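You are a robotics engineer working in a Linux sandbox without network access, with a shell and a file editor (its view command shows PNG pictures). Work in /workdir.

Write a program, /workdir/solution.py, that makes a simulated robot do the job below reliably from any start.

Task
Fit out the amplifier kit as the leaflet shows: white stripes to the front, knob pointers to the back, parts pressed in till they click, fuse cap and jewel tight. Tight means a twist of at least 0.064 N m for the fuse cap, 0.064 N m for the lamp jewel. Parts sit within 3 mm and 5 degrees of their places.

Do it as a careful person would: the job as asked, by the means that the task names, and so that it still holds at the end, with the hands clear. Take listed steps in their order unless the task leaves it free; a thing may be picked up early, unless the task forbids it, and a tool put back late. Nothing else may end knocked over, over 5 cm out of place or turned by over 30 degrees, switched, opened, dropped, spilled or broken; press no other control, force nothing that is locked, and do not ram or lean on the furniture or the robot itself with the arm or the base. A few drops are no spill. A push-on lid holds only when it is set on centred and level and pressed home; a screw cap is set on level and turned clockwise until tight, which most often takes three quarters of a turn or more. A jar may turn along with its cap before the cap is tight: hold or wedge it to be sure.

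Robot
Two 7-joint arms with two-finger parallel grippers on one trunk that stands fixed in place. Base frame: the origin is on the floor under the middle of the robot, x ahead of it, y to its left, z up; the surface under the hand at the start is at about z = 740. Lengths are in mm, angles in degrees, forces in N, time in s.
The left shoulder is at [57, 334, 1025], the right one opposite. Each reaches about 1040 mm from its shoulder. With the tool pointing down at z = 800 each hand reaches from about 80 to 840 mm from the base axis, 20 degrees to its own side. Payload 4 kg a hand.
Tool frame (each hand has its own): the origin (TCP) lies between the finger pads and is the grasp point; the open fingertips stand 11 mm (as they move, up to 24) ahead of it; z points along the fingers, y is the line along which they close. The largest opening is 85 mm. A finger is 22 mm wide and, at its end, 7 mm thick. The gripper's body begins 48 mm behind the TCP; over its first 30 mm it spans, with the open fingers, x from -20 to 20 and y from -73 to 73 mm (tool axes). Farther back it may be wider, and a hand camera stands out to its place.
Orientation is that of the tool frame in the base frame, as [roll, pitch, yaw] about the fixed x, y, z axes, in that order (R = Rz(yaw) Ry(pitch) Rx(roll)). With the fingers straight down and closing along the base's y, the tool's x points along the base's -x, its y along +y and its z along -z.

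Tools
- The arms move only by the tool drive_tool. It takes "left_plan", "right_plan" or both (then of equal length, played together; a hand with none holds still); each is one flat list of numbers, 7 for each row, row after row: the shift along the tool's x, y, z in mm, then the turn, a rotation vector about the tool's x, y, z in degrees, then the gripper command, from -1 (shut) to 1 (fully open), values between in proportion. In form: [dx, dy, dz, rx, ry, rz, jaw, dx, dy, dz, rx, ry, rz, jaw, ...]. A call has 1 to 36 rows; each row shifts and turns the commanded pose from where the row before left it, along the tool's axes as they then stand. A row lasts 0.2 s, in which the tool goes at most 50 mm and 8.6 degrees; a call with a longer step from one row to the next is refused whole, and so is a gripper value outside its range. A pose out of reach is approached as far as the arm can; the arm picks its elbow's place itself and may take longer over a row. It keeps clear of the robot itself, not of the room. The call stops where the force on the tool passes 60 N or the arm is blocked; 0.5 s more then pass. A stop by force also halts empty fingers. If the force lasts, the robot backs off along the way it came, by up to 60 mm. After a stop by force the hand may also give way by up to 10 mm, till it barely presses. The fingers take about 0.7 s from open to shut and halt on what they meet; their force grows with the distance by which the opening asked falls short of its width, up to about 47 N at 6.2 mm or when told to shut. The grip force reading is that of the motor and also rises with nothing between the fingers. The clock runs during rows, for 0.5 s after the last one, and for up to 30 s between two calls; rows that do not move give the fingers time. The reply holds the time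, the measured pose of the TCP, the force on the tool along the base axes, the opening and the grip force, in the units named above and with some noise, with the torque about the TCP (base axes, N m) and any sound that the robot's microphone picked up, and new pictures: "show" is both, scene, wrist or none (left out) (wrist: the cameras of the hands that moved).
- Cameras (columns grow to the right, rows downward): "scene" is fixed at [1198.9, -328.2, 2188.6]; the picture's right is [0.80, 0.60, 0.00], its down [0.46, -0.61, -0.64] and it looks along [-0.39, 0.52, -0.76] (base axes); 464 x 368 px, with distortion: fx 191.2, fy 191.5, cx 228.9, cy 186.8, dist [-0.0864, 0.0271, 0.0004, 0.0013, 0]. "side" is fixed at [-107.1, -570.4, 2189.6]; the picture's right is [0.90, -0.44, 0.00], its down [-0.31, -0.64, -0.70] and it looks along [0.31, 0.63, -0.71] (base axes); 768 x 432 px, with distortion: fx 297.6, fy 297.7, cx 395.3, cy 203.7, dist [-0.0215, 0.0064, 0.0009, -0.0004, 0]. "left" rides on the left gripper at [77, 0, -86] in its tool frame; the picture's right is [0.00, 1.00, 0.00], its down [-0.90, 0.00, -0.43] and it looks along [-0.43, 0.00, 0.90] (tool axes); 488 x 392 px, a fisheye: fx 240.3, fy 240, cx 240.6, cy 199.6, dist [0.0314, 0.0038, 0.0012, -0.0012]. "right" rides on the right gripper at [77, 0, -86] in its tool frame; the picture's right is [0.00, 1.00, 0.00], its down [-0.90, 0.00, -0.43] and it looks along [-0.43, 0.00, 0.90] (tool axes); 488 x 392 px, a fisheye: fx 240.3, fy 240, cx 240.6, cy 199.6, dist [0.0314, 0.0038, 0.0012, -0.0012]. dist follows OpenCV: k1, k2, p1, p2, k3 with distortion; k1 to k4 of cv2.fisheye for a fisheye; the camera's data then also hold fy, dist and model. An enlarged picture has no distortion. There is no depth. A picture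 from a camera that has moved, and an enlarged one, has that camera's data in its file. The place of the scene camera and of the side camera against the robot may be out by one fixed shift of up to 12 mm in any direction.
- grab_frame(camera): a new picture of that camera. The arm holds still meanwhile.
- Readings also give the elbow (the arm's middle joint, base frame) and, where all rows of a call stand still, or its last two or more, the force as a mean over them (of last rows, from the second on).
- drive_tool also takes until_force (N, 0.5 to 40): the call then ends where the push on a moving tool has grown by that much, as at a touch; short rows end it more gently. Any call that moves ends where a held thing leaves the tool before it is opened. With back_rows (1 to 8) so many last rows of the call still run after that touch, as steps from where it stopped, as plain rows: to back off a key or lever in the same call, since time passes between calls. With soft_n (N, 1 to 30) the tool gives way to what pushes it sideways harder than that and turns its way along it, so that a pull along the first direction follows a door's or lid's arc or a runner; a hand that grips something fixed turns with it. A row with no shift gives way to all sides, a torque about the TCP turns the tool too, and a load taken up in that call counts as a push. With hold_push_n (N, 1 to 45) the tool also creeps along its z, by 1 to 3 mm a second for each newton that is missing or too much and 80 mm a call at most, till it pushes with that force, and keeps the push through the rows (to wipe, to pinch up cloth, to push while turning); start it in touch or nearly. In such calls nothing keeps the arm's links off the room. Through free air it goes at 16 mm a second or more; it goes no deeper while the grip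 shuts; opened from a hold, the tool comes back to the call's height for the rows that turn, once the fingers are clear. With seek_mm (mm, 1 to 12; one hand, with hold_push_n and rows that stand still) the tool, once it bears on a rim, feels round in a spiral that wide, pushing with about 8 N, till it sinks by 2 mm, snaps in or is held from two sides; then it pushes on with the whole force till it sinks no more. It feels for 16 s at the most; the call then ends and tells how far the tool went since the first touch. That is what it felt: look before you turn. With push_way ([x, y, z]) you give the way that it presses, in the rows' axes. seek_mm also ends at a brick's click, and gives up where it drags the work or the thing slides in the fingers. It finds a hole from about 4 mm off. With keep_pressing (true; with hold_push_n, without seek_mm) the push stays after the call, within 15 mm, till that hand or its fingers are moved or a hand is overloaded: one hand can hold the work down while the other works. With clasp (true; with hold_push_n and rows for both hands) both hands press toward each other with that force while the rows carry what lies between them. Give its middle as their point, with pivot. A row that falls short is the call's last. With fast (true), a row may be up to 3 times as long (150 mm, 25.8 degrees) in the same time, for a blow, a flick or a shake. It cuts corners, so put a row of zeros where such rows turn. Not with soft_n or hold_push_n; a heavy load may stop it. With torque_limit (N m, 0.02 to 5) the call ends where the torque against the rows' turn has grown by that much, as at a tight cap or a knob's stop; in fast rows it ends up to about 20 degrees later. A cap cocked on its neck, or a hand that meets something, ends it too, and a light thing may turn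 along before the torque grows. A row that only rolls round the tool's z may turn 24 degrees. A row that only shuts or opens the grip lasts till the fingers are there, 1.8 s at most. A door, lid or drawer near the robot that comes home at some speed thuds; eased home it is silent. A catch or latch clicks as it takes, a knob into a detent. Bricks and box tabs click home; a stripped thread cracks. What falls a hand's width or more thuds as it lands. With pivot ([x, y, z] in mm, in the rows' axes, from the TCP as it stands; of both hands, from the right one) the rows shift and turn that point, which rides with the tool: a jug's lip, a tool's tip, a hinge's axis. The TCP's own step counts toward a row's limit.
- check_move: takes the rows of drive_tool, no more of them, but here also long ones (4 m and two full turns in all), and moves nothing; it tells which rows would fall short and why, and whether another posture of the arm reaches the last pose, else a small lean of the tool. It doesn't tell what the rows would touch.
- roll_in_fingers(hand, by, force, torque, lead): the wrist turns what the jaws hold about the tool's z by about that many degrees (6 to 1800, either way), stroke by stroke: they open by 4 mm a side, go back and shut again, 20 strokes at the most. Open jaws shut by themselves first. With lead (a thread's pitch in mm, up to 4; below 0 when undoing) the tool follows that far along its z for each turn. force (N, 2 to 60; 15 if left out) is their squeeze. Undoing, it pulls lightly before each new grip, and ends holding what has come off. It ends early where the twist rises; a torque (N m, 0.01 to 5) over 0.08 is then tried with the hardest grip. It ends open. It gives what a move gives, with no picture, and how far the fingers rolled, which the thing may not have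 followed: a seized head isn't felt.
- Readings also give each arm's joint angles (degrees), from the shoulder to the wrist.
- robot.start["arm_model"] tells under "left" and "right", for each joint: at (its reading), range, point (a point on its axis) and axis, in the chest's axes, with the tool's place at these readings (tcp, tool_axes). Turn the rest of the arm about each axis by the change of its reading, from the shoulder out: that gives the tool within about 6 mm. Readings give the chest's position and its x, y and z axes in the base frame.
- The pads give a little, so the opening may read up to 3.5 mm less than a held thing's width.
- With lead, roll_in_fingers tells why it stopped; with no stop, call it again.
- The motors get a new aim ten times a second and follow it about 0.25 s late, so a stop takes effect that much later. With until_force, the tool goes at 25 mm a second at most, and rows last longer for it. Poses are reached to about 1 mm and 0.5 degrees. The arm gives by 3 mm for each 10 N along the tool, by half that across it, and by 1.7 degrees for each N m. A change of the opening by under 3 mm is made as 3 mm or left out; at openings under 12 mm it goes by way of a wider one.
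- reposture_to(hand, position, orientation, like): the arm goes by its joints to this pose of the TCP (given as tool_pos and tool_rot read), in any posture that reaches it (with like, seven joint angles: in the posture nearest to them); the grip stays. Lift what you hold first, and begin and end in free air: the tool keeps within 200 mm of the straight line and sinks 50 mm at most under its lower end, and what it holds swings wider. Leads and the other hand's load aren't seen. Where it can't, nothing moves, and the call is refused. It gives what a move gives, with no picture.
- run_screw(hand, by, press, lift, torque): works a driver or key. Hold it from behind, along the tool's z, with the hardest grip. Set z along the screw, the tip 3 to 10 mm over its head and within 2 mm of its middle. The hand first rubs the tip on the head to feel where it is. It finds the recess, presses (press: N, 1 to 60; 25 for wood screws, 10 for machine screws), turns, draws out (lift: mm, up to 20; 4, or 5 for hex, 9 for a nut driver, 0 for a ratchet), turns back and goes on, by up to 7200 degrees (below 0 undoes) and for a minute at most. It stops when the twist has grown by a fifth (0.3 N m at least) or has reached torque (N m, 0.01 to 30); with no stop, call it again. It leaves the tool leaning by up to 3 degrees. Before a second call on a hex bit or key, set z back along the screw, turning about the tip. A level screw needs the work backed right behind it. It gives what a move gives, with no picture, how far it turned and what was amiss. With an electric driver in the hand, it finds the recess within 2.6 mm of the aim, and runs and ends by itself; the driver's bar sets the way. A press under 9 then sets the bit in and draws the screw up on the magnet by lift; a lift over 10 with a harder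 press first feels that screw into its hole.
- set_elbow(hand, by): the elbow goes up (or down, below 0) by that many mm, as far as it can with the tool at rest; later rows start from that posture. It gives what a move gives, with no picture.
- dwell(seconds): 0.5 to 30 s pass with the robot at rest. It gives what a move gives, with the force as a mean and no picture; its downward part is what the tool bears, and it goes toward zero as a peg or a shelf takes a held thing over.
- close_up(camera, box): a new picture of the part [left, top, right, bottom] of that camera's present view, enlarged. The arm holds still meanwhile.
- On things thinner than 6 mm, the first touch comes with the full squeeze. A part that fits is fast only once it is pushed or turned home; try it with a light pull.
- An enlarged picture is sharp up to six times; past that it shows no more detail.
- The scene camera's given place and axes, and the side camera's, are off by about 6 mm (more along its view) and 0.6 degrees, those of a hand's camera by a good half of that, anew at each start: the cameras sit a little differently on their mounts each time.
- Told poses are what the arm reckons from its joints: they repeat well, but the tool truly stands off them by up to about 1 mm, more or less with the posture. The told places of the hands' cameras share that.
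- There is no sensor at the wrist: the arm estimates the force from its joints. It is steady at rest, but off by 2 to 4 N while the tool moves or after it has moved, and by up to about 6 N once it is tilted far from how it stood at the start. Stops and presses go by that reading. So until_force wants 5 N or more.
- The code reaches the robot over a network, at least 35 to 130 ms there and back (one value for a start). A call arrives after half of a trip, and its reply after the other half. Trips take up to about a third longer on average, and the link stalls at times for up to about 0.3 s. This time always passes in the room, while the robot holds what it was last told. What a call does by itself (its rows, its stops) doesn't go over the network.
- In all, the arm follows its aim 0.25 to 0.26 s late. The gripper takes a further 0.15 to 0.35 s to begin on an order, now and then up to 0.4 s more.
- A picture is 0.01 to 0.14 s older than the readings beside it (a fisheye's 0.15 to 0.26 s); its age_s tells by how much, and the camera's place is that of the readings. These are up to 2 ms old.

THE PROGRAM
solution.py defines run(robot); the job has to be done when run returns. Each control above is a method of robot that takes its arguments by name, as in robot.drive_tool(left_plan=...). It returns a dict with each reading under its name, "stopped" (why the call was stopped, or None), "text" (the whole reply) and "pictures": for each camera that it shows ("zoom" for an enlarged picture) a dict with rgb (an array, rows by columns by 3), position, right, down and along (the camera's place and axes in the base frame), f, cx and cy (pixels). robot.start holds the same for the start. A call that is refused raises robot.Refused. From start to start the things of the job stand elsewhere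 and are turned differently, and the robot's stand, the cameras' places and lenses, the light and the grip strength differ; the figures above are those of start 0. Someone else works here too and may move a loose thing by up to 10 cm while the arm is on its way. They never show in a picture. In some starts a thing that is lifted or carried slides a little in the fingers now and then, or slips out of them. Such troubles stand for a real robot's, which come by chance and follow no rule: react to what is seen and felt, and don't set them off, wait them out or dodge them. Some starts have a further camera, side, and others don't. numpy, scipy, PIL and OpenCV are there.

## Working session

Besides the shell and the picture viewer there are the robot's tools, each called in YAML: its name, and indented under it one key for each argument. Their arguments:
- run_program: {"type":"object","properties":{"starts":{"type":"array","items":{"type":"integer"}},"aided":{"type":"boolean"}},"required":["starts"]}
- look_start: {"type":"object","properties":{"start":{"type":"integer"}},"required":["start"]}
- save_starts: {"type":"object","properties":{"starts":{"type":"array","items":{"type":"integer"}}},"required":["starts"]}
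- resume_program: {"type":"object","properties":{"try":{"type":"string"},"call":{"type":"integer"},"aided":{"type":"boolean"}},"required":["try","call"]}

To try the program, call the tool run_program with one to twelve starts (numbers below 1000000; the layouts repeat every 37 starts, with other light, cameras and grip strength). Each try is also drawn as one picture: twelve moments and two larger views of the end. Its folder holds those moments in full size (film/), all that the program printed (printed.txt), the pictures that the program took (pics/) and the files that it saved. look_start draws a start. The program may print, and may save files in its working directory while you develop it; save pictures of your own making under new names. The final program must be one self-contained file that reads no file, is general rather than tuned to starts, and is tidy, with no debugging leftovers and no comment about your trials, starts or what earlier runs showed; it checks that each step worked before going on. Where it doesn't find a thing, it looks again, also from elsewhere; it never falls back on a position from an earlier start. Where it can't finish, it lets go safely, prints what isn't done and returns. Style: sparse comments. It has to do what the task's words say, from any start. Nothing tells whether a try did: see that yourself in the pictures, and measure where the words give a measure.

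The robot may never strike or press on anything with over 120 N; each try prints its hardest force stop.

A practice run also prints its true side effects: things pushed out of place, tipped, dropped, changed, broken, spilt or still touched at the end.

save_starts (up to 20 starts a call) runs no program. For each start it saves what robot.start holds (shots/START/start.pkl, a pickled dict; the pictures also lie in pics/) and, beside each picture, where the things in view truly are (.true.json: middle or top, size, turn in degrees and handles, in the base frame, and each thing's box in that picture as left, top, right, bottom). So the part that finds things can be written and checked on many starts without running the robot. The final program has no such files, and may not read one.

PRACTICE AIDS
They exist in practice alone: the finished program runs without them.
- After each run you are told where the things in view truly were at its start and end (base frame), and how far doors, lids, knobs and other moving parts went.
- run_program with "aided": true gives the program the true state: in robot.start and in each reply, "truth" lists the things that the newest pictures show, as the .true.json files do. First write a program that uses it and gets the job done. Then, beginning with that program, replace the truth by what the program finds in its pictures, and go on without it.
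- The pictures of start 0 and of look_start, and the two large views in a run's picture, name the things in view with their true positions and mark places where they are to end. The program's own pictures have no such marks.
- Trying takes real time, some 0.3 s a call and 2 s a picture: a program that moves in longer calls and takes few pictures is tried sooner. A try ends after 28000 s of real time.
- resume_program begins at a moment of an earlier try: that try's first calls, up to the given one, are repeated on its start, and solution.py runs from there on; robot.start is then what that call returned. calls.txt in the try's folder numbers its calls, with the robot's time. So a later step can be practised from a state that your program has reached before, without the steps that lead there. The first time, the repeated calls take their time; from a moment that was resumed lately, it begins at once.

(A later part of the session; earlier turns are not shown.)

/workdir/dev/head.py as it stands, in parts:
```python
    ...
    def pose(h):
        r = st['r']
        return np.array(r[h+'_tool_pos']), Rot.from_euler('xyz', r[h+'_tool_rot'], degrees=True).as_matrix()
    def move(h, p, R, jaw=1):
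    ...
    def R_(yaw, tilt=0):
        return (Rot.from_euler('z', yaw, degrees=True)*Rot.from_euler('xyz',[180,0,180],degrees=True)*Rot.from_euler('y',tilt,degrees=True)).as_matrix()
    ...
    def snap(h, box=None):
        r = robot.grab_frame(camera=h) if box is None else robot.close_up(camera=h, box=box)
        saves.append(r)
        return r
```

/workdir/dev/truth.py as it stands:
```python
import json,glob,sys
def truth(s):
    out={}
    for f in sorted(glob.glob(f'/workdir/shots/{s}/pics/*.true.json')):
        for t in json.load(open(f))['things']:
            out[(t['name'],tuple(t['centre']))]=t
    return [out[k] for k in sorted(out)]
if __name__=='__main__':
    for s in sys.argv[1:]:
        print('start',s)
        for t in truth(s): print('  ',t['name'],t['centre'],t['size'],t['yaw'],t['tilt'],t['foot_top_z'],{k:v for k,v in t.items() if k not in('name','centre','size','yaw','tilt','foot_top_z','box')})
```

```bash
cd /workdir; ls runs/004_start0/pics | grep png | tr '\n' ' '; python3 - <<'E'
import cv2,numpy as np,pickle
S=pickle.load(open('runs/004_start0/saves.pkl','rb'))
ims=[list(s['pictures'].values())[0]['rgb'] for s in S]
r=lambda a:cv2.resize(a,(732,588),interpolation=cv2.INTER_CUBIC)
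a=np.hstack([r(ims[0]),r(ims[10])])
cv2.imwrite('dev/a.png',a[::-1,::-1,::-1])
E
```

```text
000_left.png 000_right.png 000_scene.png 000_side.png 005_right.png 006_zoom.png 007_zoom.png 008_zoom.png 009_zoom.png 010_zoom.png 011_zoom.png 012_zoom.png 013_zoom.png 014_zoom.png 016_right.png 017_zoom.png 018_zoom.png 019_zoom.png 020_zoom.png 021_zoom.png 022_zoom.png 023_zoom.png 024_zoom.png 025_zoom.png 
```

View /workdir/dev/a.png

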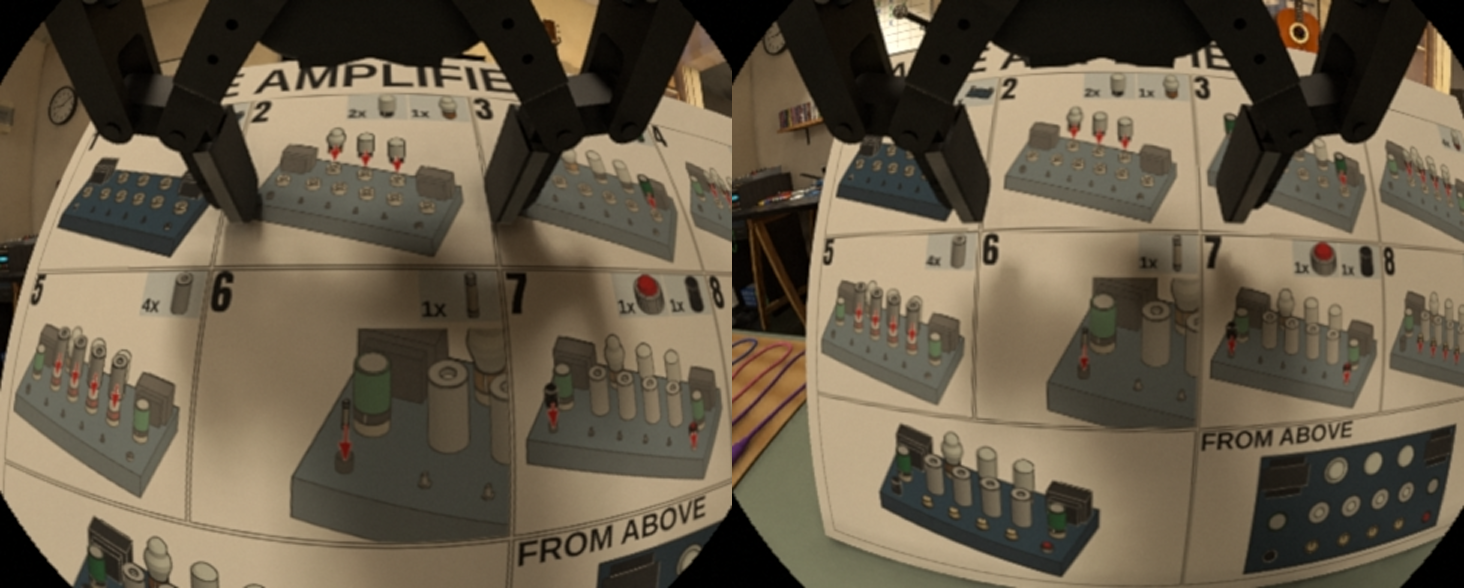

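View /workdir/runs/004_start0/film.png

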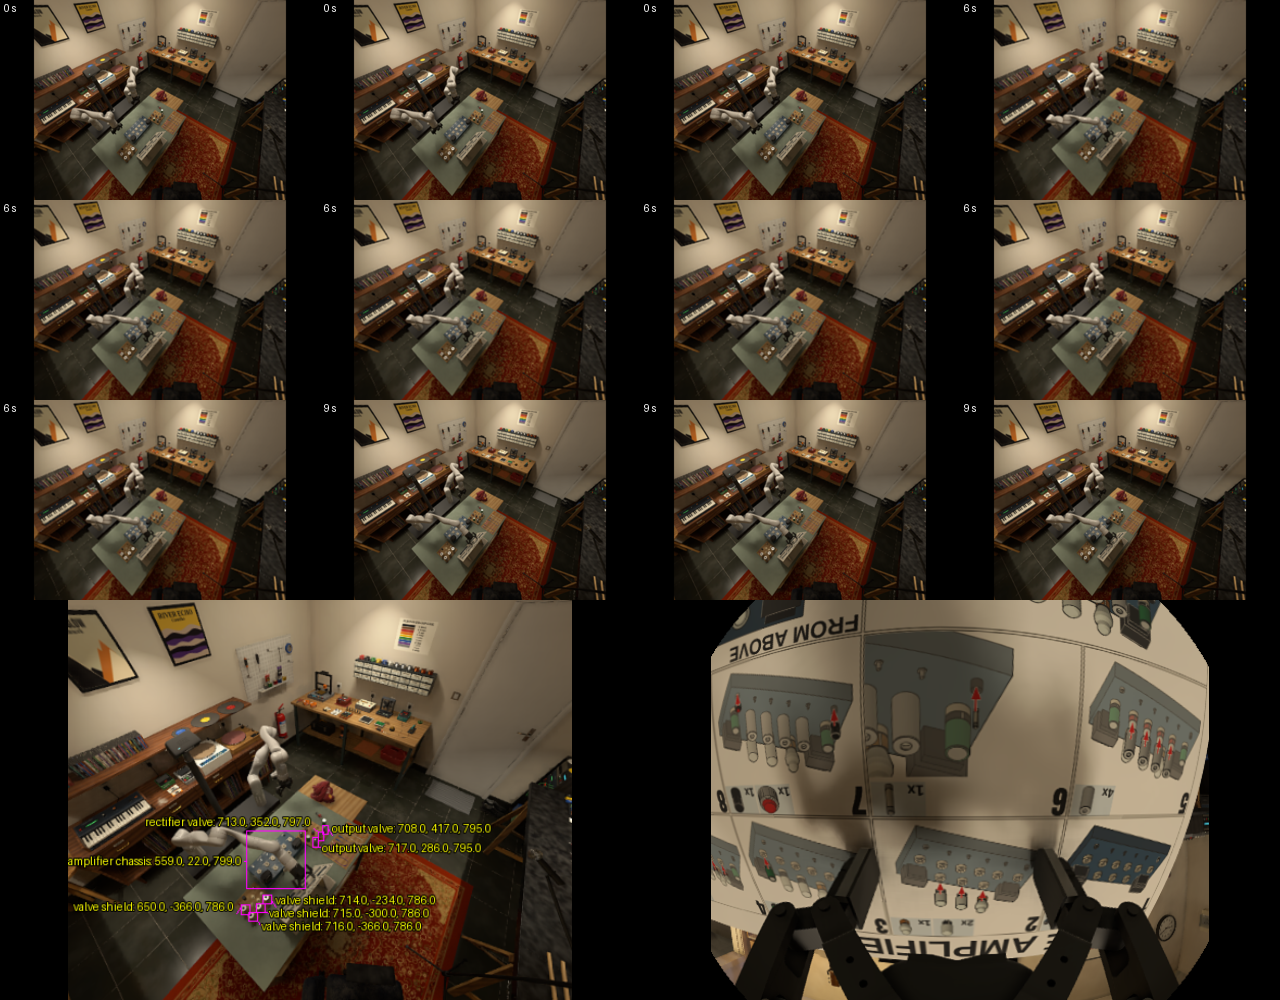

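```bash
cd /workdir; cp dev/head.py solution.py; cat >> solution.py <<'E'
    def zoom_at(h, p, size):
        r = st['r']
        pos, R = pose(h)
        q = R.T @ (np.array(p, float) - pos) - np.array([77,0,-86])
        c = np.array([q[1], q @ [-0.903,0,-0.429], q @ [-0.429,0,0.903]])
        rr = np.hypot(c[0], c[1]); th = np.arctan2(rr, c[2]); d = th*(1+0.0314*th**2)
        u, v = 240.6+240*d*c[0]/rr, 199.6+240*d*c[1]/rr
        s = size/np.linalg.norm(c)*240/2
        return snap(h, [int(max(0,u-s)), int(max(0,v-s)), int(min(487,u+s)), int(min(391,v+s))])
    move('left', [400,350,1100], R_(0))
    move('right', [650,-20,1020], R_(0, -45))
    move('right', [740,-20,1030], R_(0, -75))
    snap('right')
    for y in (0,90):
        for x in (90,190,290):
            snap('right', [x,y,x+120,y+120])
    move('right', [500,-250,1000], R_(0, 0))
    move('right', [540,-290,830], R_(0, -35))
    snap('right')
    zoom_at('right', [582,-235,762], 70)
    zoom_at('right', [585,-320,762], 70)
    zoom_at('right', [585,-365,762], 70)
    zoom_at('right', [630,-280,755], 70)
    move('left', [500,420,1000], R_(0, 0))
    move('left', [560,500,900], R_(0, -25))
    snap('left')
    zoom_at('left', [568,530,754], 100)
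    zoom_at('left', [660,479,777], 110)
    zoom_at('left', [708,417,795], 130)
    zoom_at('left', [713,352,795], 130)
    zoom_at('left', [581,342,780], 100)
    move('left', [400,350,1100], R_(0))
    move('right', [500,-250,1000], R_(0, 0))
    move('right', [480,22,880], R_(0, -30))
    snap('right')
    zoom_at('right', [550,-5,800], 60)
    zoom_at('right', [495,-5,800], 50)
    zoom_at('right', [495,185,800], 50)
    zoom_at('right', [495,-145,800], 50)
    pickle.dump(saves, open('saves.pkl','wb'))
E
```

```text
(no output)
```

run_program:
  starts: [0]
  aided: true

```text
start 0: the program ran to its end; ended at 24 s after 33 calls; force stops 0; side effects: none; picture: runs/005_start0/film.png
truly, at the start (base frame, mm): amplifier chassis middle [559.0, 22.0, 799.0], turned -90.0 degrees; output valve middle [708.0, 417.0, 795.0], turned -66.0 degrees; output valve middle [717.0, 286.0, 795.0], turned -121.0 degrees; rectifier valve middle [713.0, 352.0, 797.0], turned -36.0 degrees; plug-in capacitor middle [660.0, 479.0, 777.0], turned 90.0 degrees; plug-in capacitor middle [652.0, 281.0, 782.0], turned -56.0 degrees; preamp valve middle [647.0, 347.0, 781.0], turned -136.0 degrees; preamp valve middle [568.0, 530.0, 754.0], turned -110.0 degrees; preamp valve middle [581.0, 342.0, 781.0], turned -46.0 degrees; preamp valve middle [586.0, 276.0, 781.0], turned -111.0 degrees; valve shield middle [714.0, -234.0, 786.0], turned -89.0 degrees; valve shield middle [715.0, -300.0, 786.0], turned -89.0 degrees; valve shield middle [716.0, -366.0, 786.0], turned -89.0 degrees; valve shield middle [650.0, -366.0, 786.0], turned -89.0 degrees; control knob middle [650.0, -230.0, 755.0], turned -64.0 degrees; control knob middle [660.0, -272.0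, 755.0], turned -129.0 degrees
truly, at the end (base frame, mm): amplifier chassis middle [559.0, 22.0, 799.0], turned -90.0 degrees; mains fuse middle [582.0, -235.0, 762.0], turned -89.0 degrees; output valve middle [708.0, 417.0, 795.0], turned -66.0 degrees; output valve middle [717.0, 286.0, 795.0], turned -121.0 degrees; rectifier valve middle [713.0, 352.0, 797.0], turned -36.0 degrees; plug-in capacitor middle [660.0, 479.0, 777.0], turned 90.0 degrees; plug-in capacitor middle [652.0, 281.0, 782.0], turned -56.0 degrees; preamp valve middle [647.0, 347.0, 781.0], turned -136.0 degrees; preamp valve middle [568.0, 530.0, 754.0], turned -110.0 degrees; preamp valve middle [581.0, 342.0, 781.0], turned -46.0 degrees; preamp valve middle [586.0, 276.0, 781.0], turned -111.0 degrees; valve shield middle [714.0, -234.0, 786.0], turned -89.0 degrees; valve shield middle [715.0, -300.0, 786.0], turned -89.0 degrees; valve shield middle [716.0, -366.0, 786.0], turned -89.0 degrees; valve shield middle [650.0, -366.0, 786.0], turned -89.0 degrees; control knob middle [650.0, -230.0, 755.0], turned -64.0 degrees
left [ 400.  350. 1100.] [400.1, 350.3, 1099.6] [180.0, 0.0, 180.0] [-65.1, 28.8, -95.5, 91.1, 28.6, 91.7, 149.8] None []
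right [ 650.  -20. 1020.] [649.4, -19.7, 1020.2] [180.0, 45.1, 179.9] [21.4, 33.0, -29.4, 88.4, 69.8, 46.9, 93.4] None []
right [ 740.  -20. 1030.] [740.7, -19.6, 1030.0] [-180.0, 74.7, -179.8] [30.9, 42.1, -12.6, 95.4, 122.8, 51.0, 42.2] None []
right [ 500. -250. 1000.] [499.1, -249.2, 999.1] [179.8, 0.3, -179.9] [-27.3, 33.5, -61.8, 88.1, 30.0, 76.2, 142.5] None []
right [ 540. -290.  830.] [539.7, -291.4, 829.3] [-179.9, 34.7, 179.7] [-29.4, 44.4, -52.6, 131.1, 120.4, 41.6, 62.5] None []
left [ 500.  420. 1000.] [500.5, 419.7, 999.7] [180.0, -0.1, 180.0] [-53.1, 43.6, -79.0, 86.8, 42.8, 84.8, 153.4] None []
left [560. 500. 900.] [559.8, 499.4, 900.5] [-179.8, 24.9, -179.9] [-68.5, 50.5, -74.7, 107.4, 68.4, 45.7, 145.7] None []
left [ 400.  350. 1100.] [399.4, 350.5, 1099.2] [179.7, 0.3, 179.9] [-65.4, 28.3, -95.6, 91.5, 28.6, 91.3, 149.9] None []
right [ 500. -250. 1000.] [499.4, -249.4, 1000.2] [-179.9, 0.4, -179.7] [-27.9, 34.5, -64.0, 87.9, 31.7, 77.1, 141.3] None []
right [480.  22. 880.] [480.1, 22.0, 879.5] [179.8, 29.7, 179.5] [28.0, 39.0, -37.8, 103.2, 70.3, 50.7, 72.7] None []
```

```bash
cd /workdir; cat > dev/mont.py <<'E'
import cv2,numpy as np,pickle
def mont(ims,cols,size=488,out='/workdir/dev/a.png',flip=False,gain=1.0):
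    t=[]
    for a in ims:
        if flip: a=a[::-1,::-1]
        h,w=a.shape[:2]; s=size/max(h,w)
        b=cv2.resize(np.ascontiguousarray(a),(int(w*s),int(h*s)),interpolation=cv2.INTER_CUBIC if s>1 else cv2.INTER_AREA)
        if b.ndim==2: b=np.dstack([b]*3)
        c=np.zeros((size,size,3),np.uint8); c[:b.shape[0],:b.shape[1]]=np.clip(b*gain,0,255); t.append(c)
    while len(t)%cols: t.append(np.zeros_like(t[0]))
    a=np.vstack([np.hstack(t[i:i+cols]) for i in range(0,len(t),cols)])
    cv2.imwrite(out,a[...,::-1])
def load(f):
    return [list(s['pictures'].values())[0] for s in pickle.load(open(f,'rb'))]
E
cd dev; python3 - <<'E'
from mont import *
P=load('../runs/005_start0/saves.pkl')
mont([p['rgb'] for p in P[1:7]][::-1],3,flip=True,gain=1.2)
mont([p['rgb'] for p in P[8:12]+P[13:18]+P[19:22]],4,flip=True,out='b.png',gain=1.4,size=440)
E
```

```text
(no output)
```

View /workdir/dev/a.png

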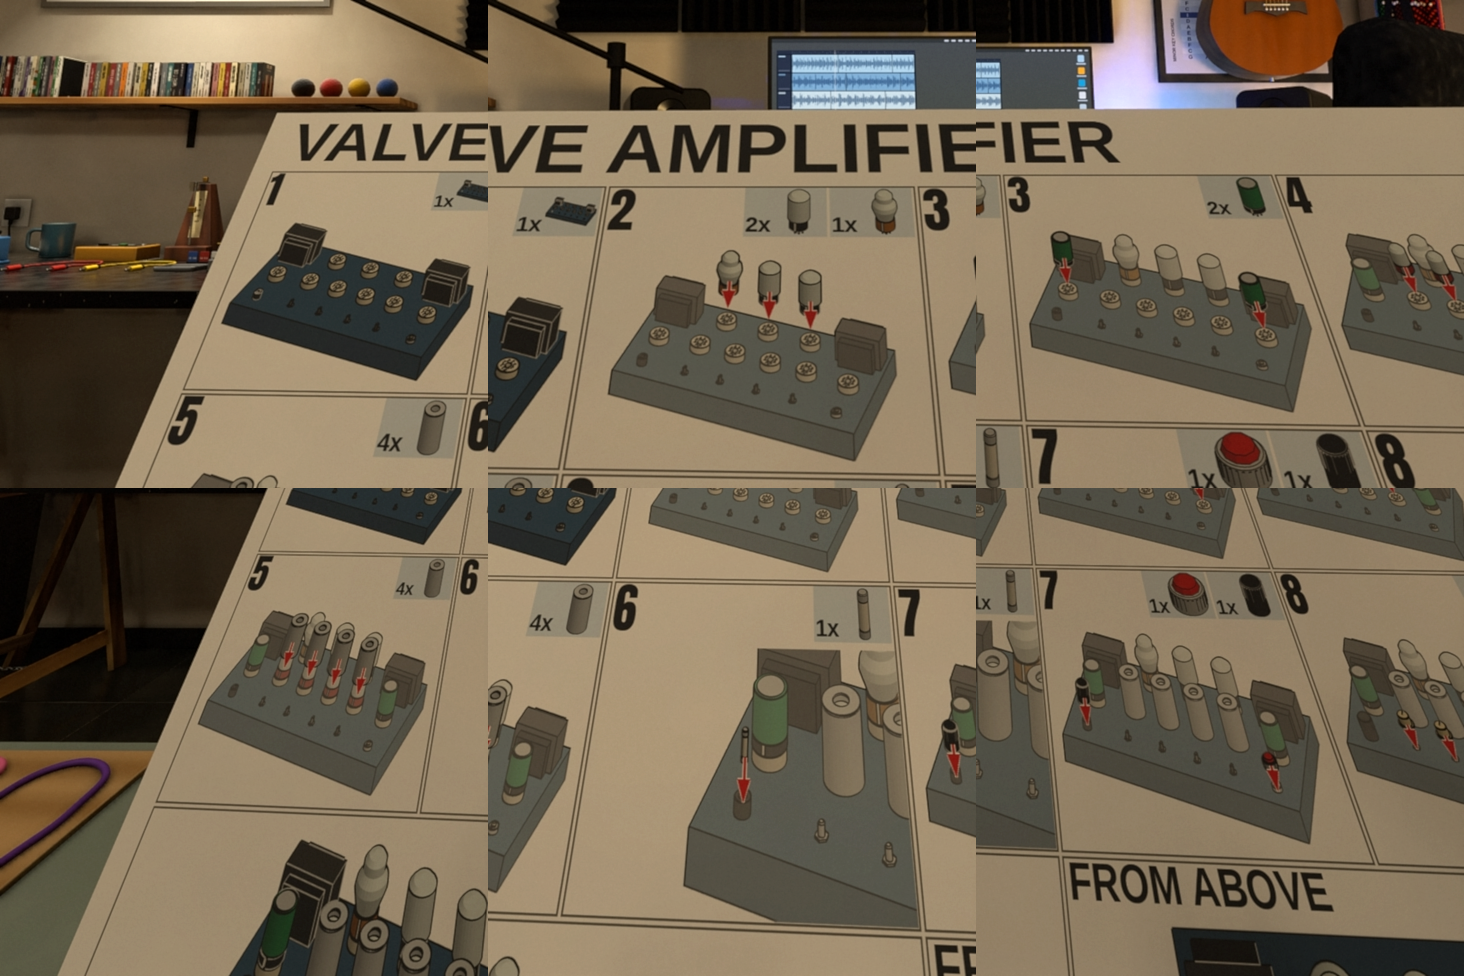

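View /workdir/dev/b.png

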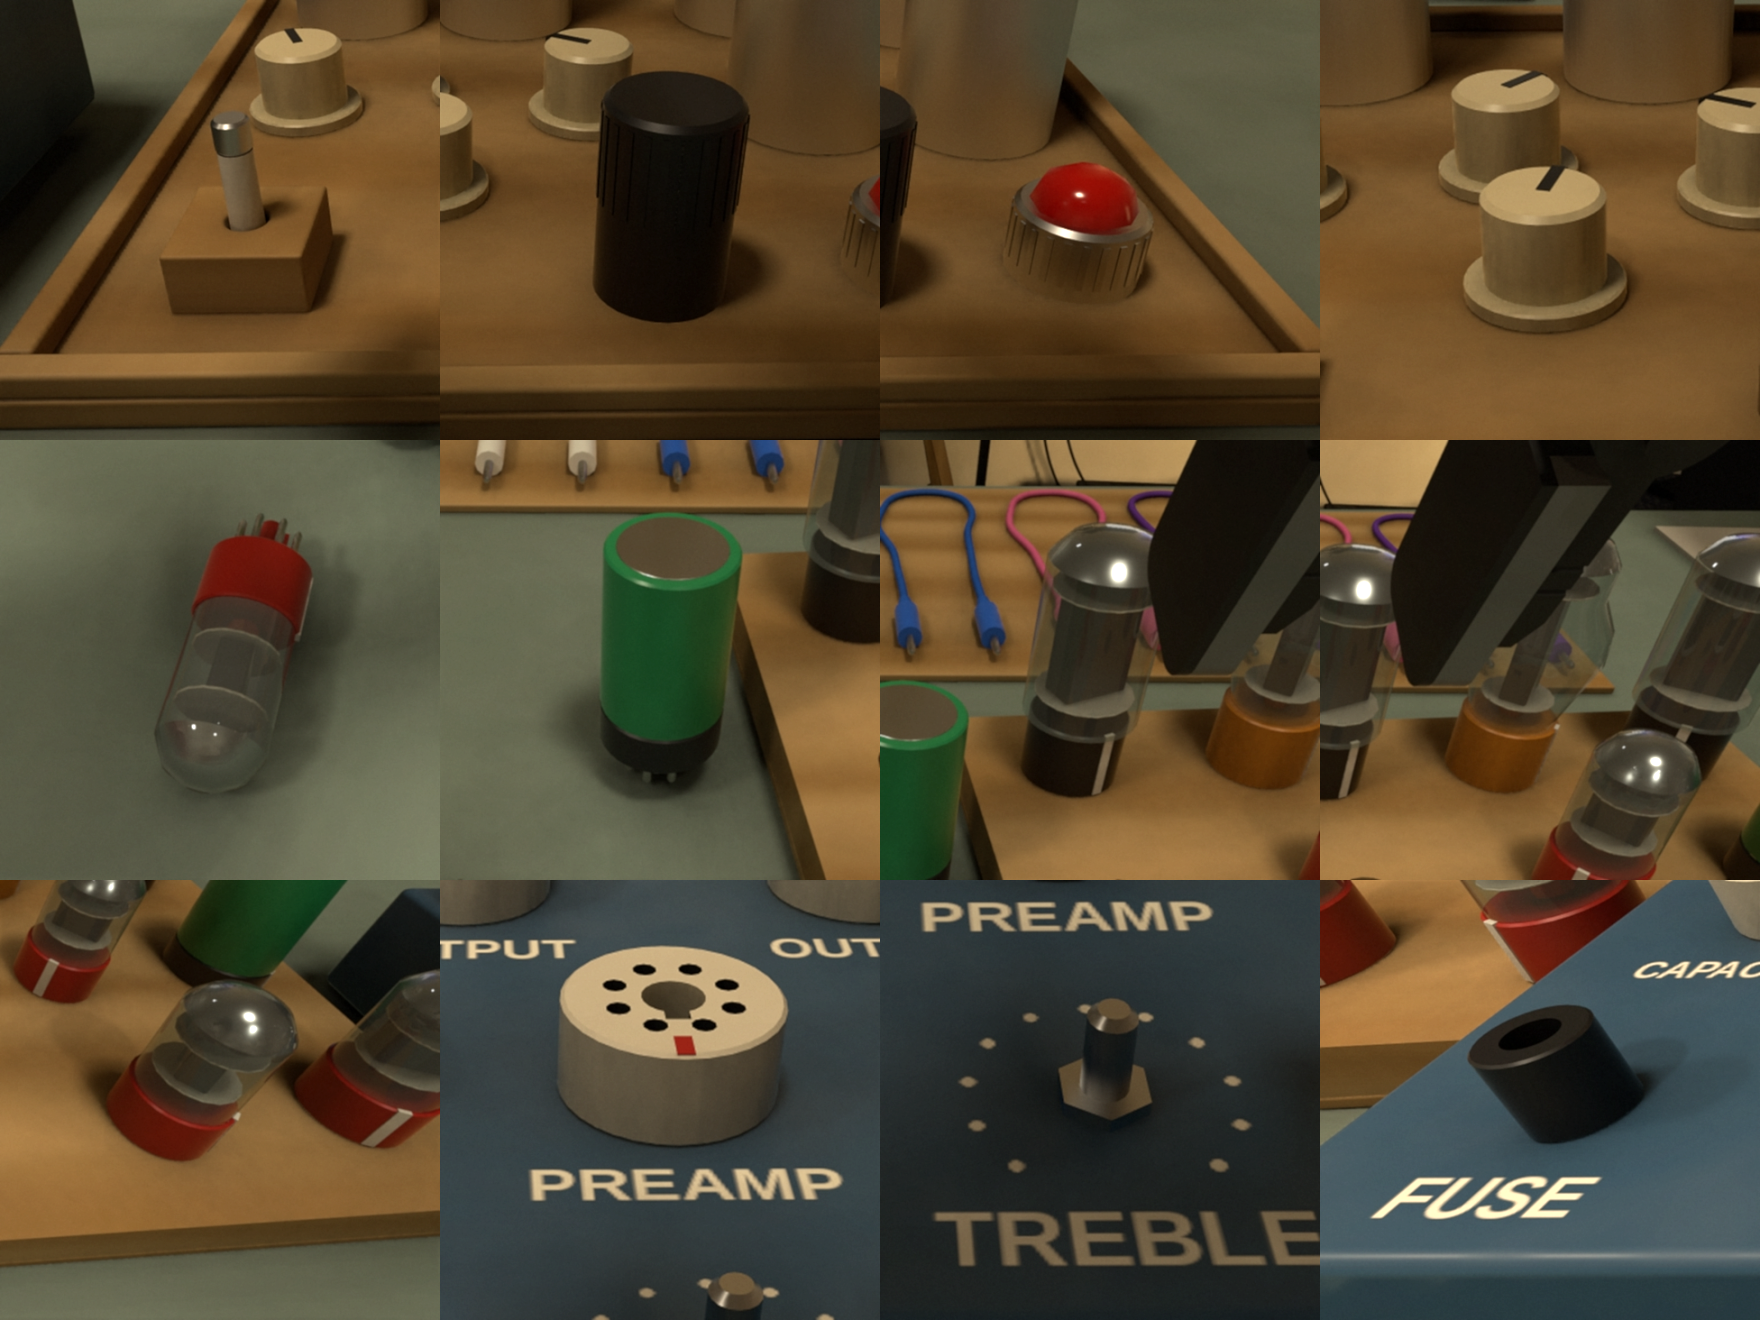

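```bash
cd /workdir
python3 - <<'E'
import pickle
S=pickle.load(open('runs/005_start0/saves.pkl','rb'))
for i in (7,8,9,10,11,13,20,22):
    print(i,[k for k in S[i] if k not in('pictures','text')][-5:])
    t=S[i]['truth']
    print(type(t), [(x['name'],x['centre']) for x in (t if isinstance(t,list) else t['things'])])
print(S[9]['truth'][:2])
print(S[9]['text'])
E
ls runs/005_start0/pics | head -20
```

```text
7 ['stopped', 'taken', 'truth']
<class 'list'> [('amplifier chassis', [559.0, 22.0, 799.0]), ('mains fuse', [582.0, -235.0, 762.0]), ('output valve', [708.0, 417.0, 795.0]), ('output valve', [717.0, 286.0, 795.0]), ('rectifier valve', [713.0, 352.0, 797.0]), ('plug-in capacitor', [660.0, 479.0, 777.0]), ('plug-in capacitor', [652.0, 281.0, 782.0]), ('preamp valve', [647.0, 347.0, 781.0]), ('preamp valve', [568.0, 530.0, 754.0]), ('preamp valve', [581.0, 342.0, 781.0]), ('preamp valve', [586.0, 276.0, 781.0]), ('valve shield', [714.0, -234.0, 786.0]), ('valve shield', [715.0, -300.0, 786.0]), ('valve shield', [716.0, -366.0, 786.0]), ('valve shield', [650.0, -366.0, 786.0]), ('control knob', [650.0, -230.0, 755.0])]
8 ['stopped', '4.88 times; it has an f, cx and cy of its own', 'truth']
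<class 'list'> [('amplifier chassis', [559.0, 22.0, 799.0]), ('mains fuse', [582.0, -235.0, 762.0]), ('output valve', [708.0, 417.0, 795.0]), ('output valve', [717.0, 286.0, 795.0]), ('rectifier valve', [713.0, 352.0, 797.0]), ('plug-in capacitor', [660.0, 479.0, 777.0]), ('plug-in capacitor', [652.0, 281.0, 782.0]), ('preamp valve', [647.0, 347.0, 781.0]), ('preamp valve', [568.0, 530.0, 754.0]), ('preamp valve', [581.0, 342.0, 781.0]), ('preamp valve', [586.0, 276.0, 781.0]), ('valve shield', [714.0, -234.0, 786.0]), ('valve shield', [715.0, -300.0, 786.0]), ('valve shield', [716.0, -366.0, 786.0]), ('valve shield', [650.0, -366.0, 786.0]), ('control knob', [650.0, -230.0, 755.0])]
9 ['stopped', '5.12 times; it has an f, cx and cy of its own', 'truth']
<class 'list'> [('amplifier chassis', [559.0, 22.0, 799.0]), ('mains fuse', [582.0, -235.0, 762.0]), ('output valve', [708.0, 417.0, 795.0]), ('output valve', [717.0, 286.0, 795.0]), ('rectifier valve', [713.0, 352.0, 797.0]), ('plug-in capacitor', [660.0, 479.0, 777.0]), ('plug-in capacitor', [652.0, 281.0, 782.0]), ('preamp valve', [647.0, 347.0, 781.0]), ('preamp valve', [568.0, 530.0, 754.0]), ('preamp valve', [581.0, 342.0, 781.0]), ('preamp valve', [586.0, 276.0, 781.0]), ('valve shield', [714.0, -234.0, 786.0]), ('valve shield', [715.0, -300.0, 786.0]), ('valve shield', [716.0, -366.0, 786.0]), ('valve shield', [650.0, -366.0, 786.0]), ('control knob', [650.0, -230.0, 755.0])]
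10 ['stopped', '4.85 times; it has an f, cx and cy of its own', 'truth']
<class 'list'> [('amplifier chassis', [559.0, 22.0, 799.0]), ('mains fuse', [582.0, -235.0, 762.0]), ('output valve', [708.0, 417.0, 795.0]), ('output valve', [717.0, 286.0, 795.0]), ('rectifier valve', [713.0, 352.0, 797.0]), ('plug-in capacitor', [660.0, 479.0, 777.0]), ('plug-in capacitor', [652.0, 281.0, 782.0]), ('preamp valve', [647.0, 347.0, 781.0]), ('preamp valve', [568.0, 530.0, 754.0]), ('preamp valve', [581.0, 342.0, 781.0]), ('preamp valve', [586.0, 276.0, 781.0]), ('valve shield', [714.0, -234.0, 786.0]), ('valve shield', [715.0, -300.0, 786.0]), ('valve shield', [716.0, -366.0, 786.0]), ('valve shield', [650.0, -366.0, 786.0]), ('control knob', [650.0, -230.0, 755.0])]
11 ['stopped', '6.44 times; it has an f, cx and cy of its own', 'truth']
<class 'list'> [('amplifier chassis', [559.0, 22.0, 799.0]), ('mains fuse', [582.0, -235.0, 762.0]), ('output valve', [708.0, 417.0, 795.0]), ('output valve', [717.0, 286.0, 795.0]), ('rectifier valve', [713.0, 352.0, 797.0]), ('plug-in capacitor', [660.0, 479.0, 777.0]), ('plug-in capacitor', [652.0, 281.0, 782.0]), ('preamp valve', [647.0, 347.0, 781.0]), ('preamp valve', [568.0, 530.0, 754.0]), ('preamp valve', [581.0, 342.0, 781.0]), ('preamp valve', [586.0, 276.0, 781.0]), ('valve shield', [714.0, -234.0, 786.0]), ('valve shield', [715.0, -300.0, 786.0]), ('valve shield', [716.0, -366.0, 786.0]), ('valve shield', [650.0, -366.0, 786.0]), ('control knob', [650.0, -230.0, 755.0])]
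13 ['stopped', '3.80 times; it has an f, cx and cy of its own', 'truth']
<class 'list'> [('amplifier chassis', [559.0, 22.0, 799.0]), ('mains fuse', [582.0, -235.0, 762.0]), ('output valve', [708.0, 417.0, 795.0]), ('output valve', [717.0, 286.0, 795.0]), ('rectifier valve', [713.0, 352.0, 797.0]), ('plug-in capacitor', [660.0, 479.0, 777.0]), ('plug-in capacitor', [652.0, 281.0, 782.0]), ('preamp valve', [647.0, 347.0, 781.0]), ('preamp valve', [568.0, 530.0, 754.0]), ('preamp valve', [581.0, 342.0, 781.0]), ('preamp valve', [586.0, 276.0, 781.0]), ('valve shield', [714.0, -234.0, 786.0]), ('valve shield', [715.0, -300.0, 786.0]), ('valve shield', [716.0, -366.0, 786.0]), ('valve shield', [650.0, -366.0, 786.0]), ('control knob', [650.0, -230.0, 755.0])]
20 ['stopped', '6.58 times; it has an f, cx and cy of its own', 'truth']
<class 'list'> [('amplifier chassis', [559.0, 22.0, 799.0]), ('mains fuse', [582.0, -235.0, 762.0]), ('output valve', [708.0, 417.0, 795.0]), ('output valve', [717.0, 286.0, 795.0]), ('rectifier valve', [713.0, 352.0, 797.0]), ('plug-in capacitor', [660.0, 479.0, 777.0]), ('plug-in capacitor', [652.0, 281.0, 782.0]), ('preamp valve', [647.0, 347.0, 781.0]), ('preamp valve', [568.0, 530.0, 754.0]), ('preamp valve', [581.0, 342.0, 781.0]), ('preamp valve', [586.0, 276.0, 781.0]), ('valve shield', [714.0, -234.0, 786.0]), ('valve shield', [715.0, -300.0, 786.0]), ('valve shield', [716.0, -366.0, 786.0]), ('valve shield', [650.0, -366.0, 786.0]), ('control knob', [650.0, -230.0, 755.0])]
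22 ['stopped', '4.92 times; it has an f, cx and cy of its own', 'truth']
<class 'list'> [('amplifier chassis', [559.0, 22.0, 799.0]), ('mains fuse', [582.0, -235.0, 762.0]), ('output valve', [708.0, 417.0, 795.0]), ('output valve', [717.0, 286.0, 795.0]), ('rectifier valve', [713.0, 352.0, 797.0]), ('plug-in capacitor', [660.0, 479.0, 777.0]), ('plug-in capacitor', [652.0, 281.0, 782.0]), ('preamp valve', [647.0, 347.0, 781.0]), ('preamp valve', [568.0, 530.0, 754.0]), ('preamp valve', [581.0, 342.0, 781.0]), ('preamp valve', [586.0, 276.0, 781.0]), ('valve shield', [714.0, -234.0, 786.0]), ('valve shield', [715.0, -300.0, 786.0]), ('valve shield', [716.0, -366.0, 786.0]), ('valve shield', [650.0, -366.0, 786.0]), ('control knob', [650.0, -230.0, 755.0])]
[{'name': 'amplifier chassis', 'centre': [559.0, 22.0, 799.0], 'size': [400.0, 200.0, 118.0], 'yaw': -90.0, 'tilt': 0, 'foot_top_z': [740.0, 858.0]}, {'name': 'mains fuse', 'centre': [582.0, -235.0, 762.0], 'size': [6.0, 6.0, 32.0], 'yaw': -89.0, 'tilt': 0, 'foot_top_z': [746.0, 778.0]}]
5.12 times; it has an f, cx and cy of its own
000_left.json
000_left.png
000_right.json
000_right.png
000_scene.json
000_scene.png
000_side.json
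000_side.png
005_right.json
005_right.png
006_zoom.json
006_zoom.png
007_zoom.json
007_zoom.png
008_zoom.json
008_zoom.png
009_zoom.json
009_zoom.png
010_zoom.json
010_zoom.png
```

```bash
cd /workdir; cat > solution.py <<'E'
import numpy as np, pickle
from scipy.spatial.transform import Rotation as Rot

def run(robot):
    st = {'r': robot.start}
    def pose(h):
        r = st['r']
        return np.array(r[h+'_tool_pos']), Rot.from_euler('xyz', r[h+'_tool_rot'], degrees=True).as_matrix()
    def move(**goal):
        n = 1
        for h,(p,R) in goal.items():
            p0, R0 = pose(h)
            rv = Rot.from_matrix(R0.T @ R).as_rotvec(degrees=True)
            n = max(n,int(max(np.linalg.norm(np.array(p)-p0)/45, np.linalg.norm(rv)/8, 0))+1)
        kw = {}
        for h,(p,R) in goal.items():
            p0, R0 = pose(h)
            rv = Rot.from_matrix(R0.T @ R).as_rotvec(degrees=True)
            rows = []; Rc = R0
            for i in range(n):
                rows += list(Rc.T @ (np.array(p)-p0)/n) + list(rv/n) + [1]
                Rc = Rc @ Rot.from_rotvec(rv/n, degrees=True).as_matrix()
            rows += [0,0,0,0,0,0,1]*3
            kw[h+'_plan'] = [float(x) for x in rows]
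        st['r'] = r = robot.drive_tool(**kw)
        bad = [l for l in r['text'].split('\n') if 'reach' in l]
        if bad or r['stopped']: print(bad, r['stopped'])
    def R_(yaw, tilt=0):
        return (Rot.from_euler('z', yaw, degrees=True)*Rot.from_euler('xyz',[180,0,180],degrees=True)*Rot.from_euler('y',tilt,degrees=True)).as_matrix()
    saves = [robot.start]
    def snap(h, box=None):
        r = robot.grab_frame(camera=h) if box is None else robot.close_up(camera=h, box=box)
        r = dict(r); r['hand'] = h; r['reading'] = {k:v for k,v in st['r'].items() if k.startswith(h)}
        saves.append(r)
    T = robot.start['truth']
    sh = np.median([t['centre'] for t in T if t['name']=='valve shield'],0)
    bl = [t['centre'] for t in T if t['name']=='rectifier valve'][0]
    B = [125,15,365,255]
    move(left=([640,500,1000],R_(0)), right=([640,-500,1000],R_(0)))
    for h in ('left','right'): snap(h); snap(h,B)
    move(left=([640,270,1000],R_(0)), right=([640,-270,1000],R_(0)))
    for h in ('left','right'): snap(h); snap(h,B)
    move(left=([620,40,1000],R_(0)), right=([sh[0]-60,sh[1]+20,900],R_(0)))
    snap('left'); snap('left',B); snap('right',[135,40,345,250])
    move(left=([bl[0]-60,bl[1],930],R_(0)), right=([620,-40,1000],R_(0)))
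    snap('right'); snap('right',B); snap('left',B)
    pickle.dump(saves, open('saves.pkl','wb'))
E
python3 - <<'E'
import pickle
for s in range(0,37,3):
    d=pickle.load(open(f'/workdir/shots/{s}/start.pkl','rb'))
    print(s,d['chest position'],d['left_tool_pos'],d['right_tool_pos'],d['left_tool_rot'],d['left_joint angles'],d['right_joint angles'],d['pictures']['left']['f'],d['pictures']['left']['rgb'].shape,list(d['pictures']))
E
```

```text
0 [0.1, -0.1, 1024.8] [412.1, 203.8, 1101.9] [502.1, -207.1, 1041.0] [180.0, 0.0, 180.0] [-33.8, 26.4, -82.7, 85.5, 26.2, 90.8, 132.4] [-15.9, 29.4, -51.7, 79.8, 22.9, 81.6, 144.5] 240.3 (392, 488, 3) ['scene', 'right', 'left', 'side']
3 [0.1, -0.0, 1024.8] [542.0, 34.4, 1095.0] [497.1, -461.4, 1015.6] [180.0, 0.0, -180.0] [25.7, 38.1, -14.9, 44.2, 9.2, 98.5, 143.9] [17.2, 27.2, 53.0, 86.5, -22.0, 77.2, -142.4] 240.3 (392, 488, 3) ['scene', 'right', 'left', 'side']
6 [-0.0, -0.1, 1024.8] [456.8, 52.5, 1019.0] [431.6, -330.5, 1059.3] [-179.9, 0.1, -180.0] [22.5, 26.7, -19.7, 78.5, 9.0, 76.3, 137.6] [122.1, -41.5, 77.6, 95.8, 40.4, 93.7, 134.8] 240.3 (392, 488, 3) ['scene', 'right', 'left', 'side']
9 [0.3, -0.1, 1024.9] [439.9, 134.7, 1077.4] [471.9, -270.1, 1079.5] [179.9, 0.1, 180.0] [6.1, 18.5, -29.9, 81.1, 9.3, 82.8, 144.1] [-37.5, 34.9, -82.2, 81.9, 34.6, 92.1, 138.5] 240.3 (392, 488, 3) ['scene', 'right', 'left', 'side']
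12 [-0.0, 0.0, 1024.8] [512.8, 179.6, 1022.7] [427.0, -172.6, 1065.9] [-180.0, 0.0, -180.0] [-10.2, 31.8, -48.5, 78.7, 23.6, 79.9, 141.9] [-10.8, 17.6, -45.9, 87.6, 12.7, 80.1, 144.1] 240.3 (392, 488, 3) ['scene', 'right', 'left', 'side']
15 [-0.1, -0.1, 1024.8] [432.2, 156.8, 1064.8] [429.4, -164.6, 1107.3] [-180.0, 0.0, 180.0] [-9.7, 20.3, -49.0, 85.6, 15.4, 81.1, 140.1] [-3.1, 15.8, -37.0, 80.1, 9.4, 87.2, 146.7] 240.3 (392, 488, 3) ['scene', 'right', 'left', 'side']
18 [0.0, 0.1, 1024.5] [418.6, 190.7, 1120.6] [448.9, -98.4, 1048.4] [-179.9, 0.1, -179.9] [-27.6, 22.5, -72.9, 80.7, 21.5, 92.1, 136.8] [9.5, 23.4, -32.1, 80.3, 12.4, 79.9, 138.3] 240.3 (392, 488, 3) ['scene', 'right', 'left', 'side']
21 [0.1, -0.0, 1024.9] [537.9, 73.8, 1066.0] [456.6, -294.8, 1099.8] [-180.0, 0.0, 180.0] [16.4, 35.0, -24.8, 57.0, 13.9, 90.5, 143.0] [-42.9, 28.7, -78.6, 81.9, 28.2, 91.7, 146.8] 240.3 (392, 488, 3) ['scene', 'right', 'left', 'side']
24 [-0.0, 0.2, 1024.9] [423.0, 179.7, 1081.1] [427.3, -169.8, 1058.5] [180.0, 0.0, -180.0] [6.8, 12.4, -19.6, 86.8, 4.2, 81.6, 153.4] [-14.2, 19.9, -52.5, 88.2, 15.9, 79.7, 140.5] 240.3 (392, 488, 3) ['scene', 'right', 'left', 'side']
27 [-0.1, -0.1, 1024.9] [436.9, 143.6, 1083.0] [418.1, -193.1, 1098.7] [180.0, 0.0, -180.0] [0.2, 18.6, -36.9, 81.2, 11.1, 83.9, 143.2] [-23.5, 18.1, -60.8, 84.7, 15.8, 86.3, 142.7] 240.3 (392, 488, 3) ['scene', 'right', 'left', 'side']
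30 [0.0, -0.1, 1025.0] [445.9, 112.7, 1054.7] [479.2, -256.3, 1072.1] [179.9, 0.0, -179.9] [6.0, 22.2, -34.8, 81.4, 12.7, 80.3, 139.0] [-31.8, 29.8, -69.2, 81.5, 27.7, 87.3, 144.1] 240.3 (392, 488, 3) ['scene', 'right', 'left', 'side']
33 [-0.0, -0.0, 1024.8] [452.4, 82.8, 1074.4] [459.8, -291.5, 1057.3] [180.0, 0.0, -179.9] [18.6, 22.6, -21.1, 74.5, 8.0, 84.4, 141.0] [-43.3, 35.0, -83.9, 88.0, 34.8, 88.1, 139.4] 240.3 (392, 488, 3) ['scene', 'right', 'left', 'side']
36 [0.2, 0.1, 1024.8] [433.4, 152.8, 1088.7] [467.6, -276.7, 1029.3] [180.0, 0.0, -180.0] [3.3, 16.2, -30.0, 81.8, 8.1, 84.1, 146.9] [-38.3, 32.7, -74.5, 90.3, 31.8, 81.4, 141.3] 240.3 (392, 488, 3) ['scene', 'right', 'left', 'side']
```

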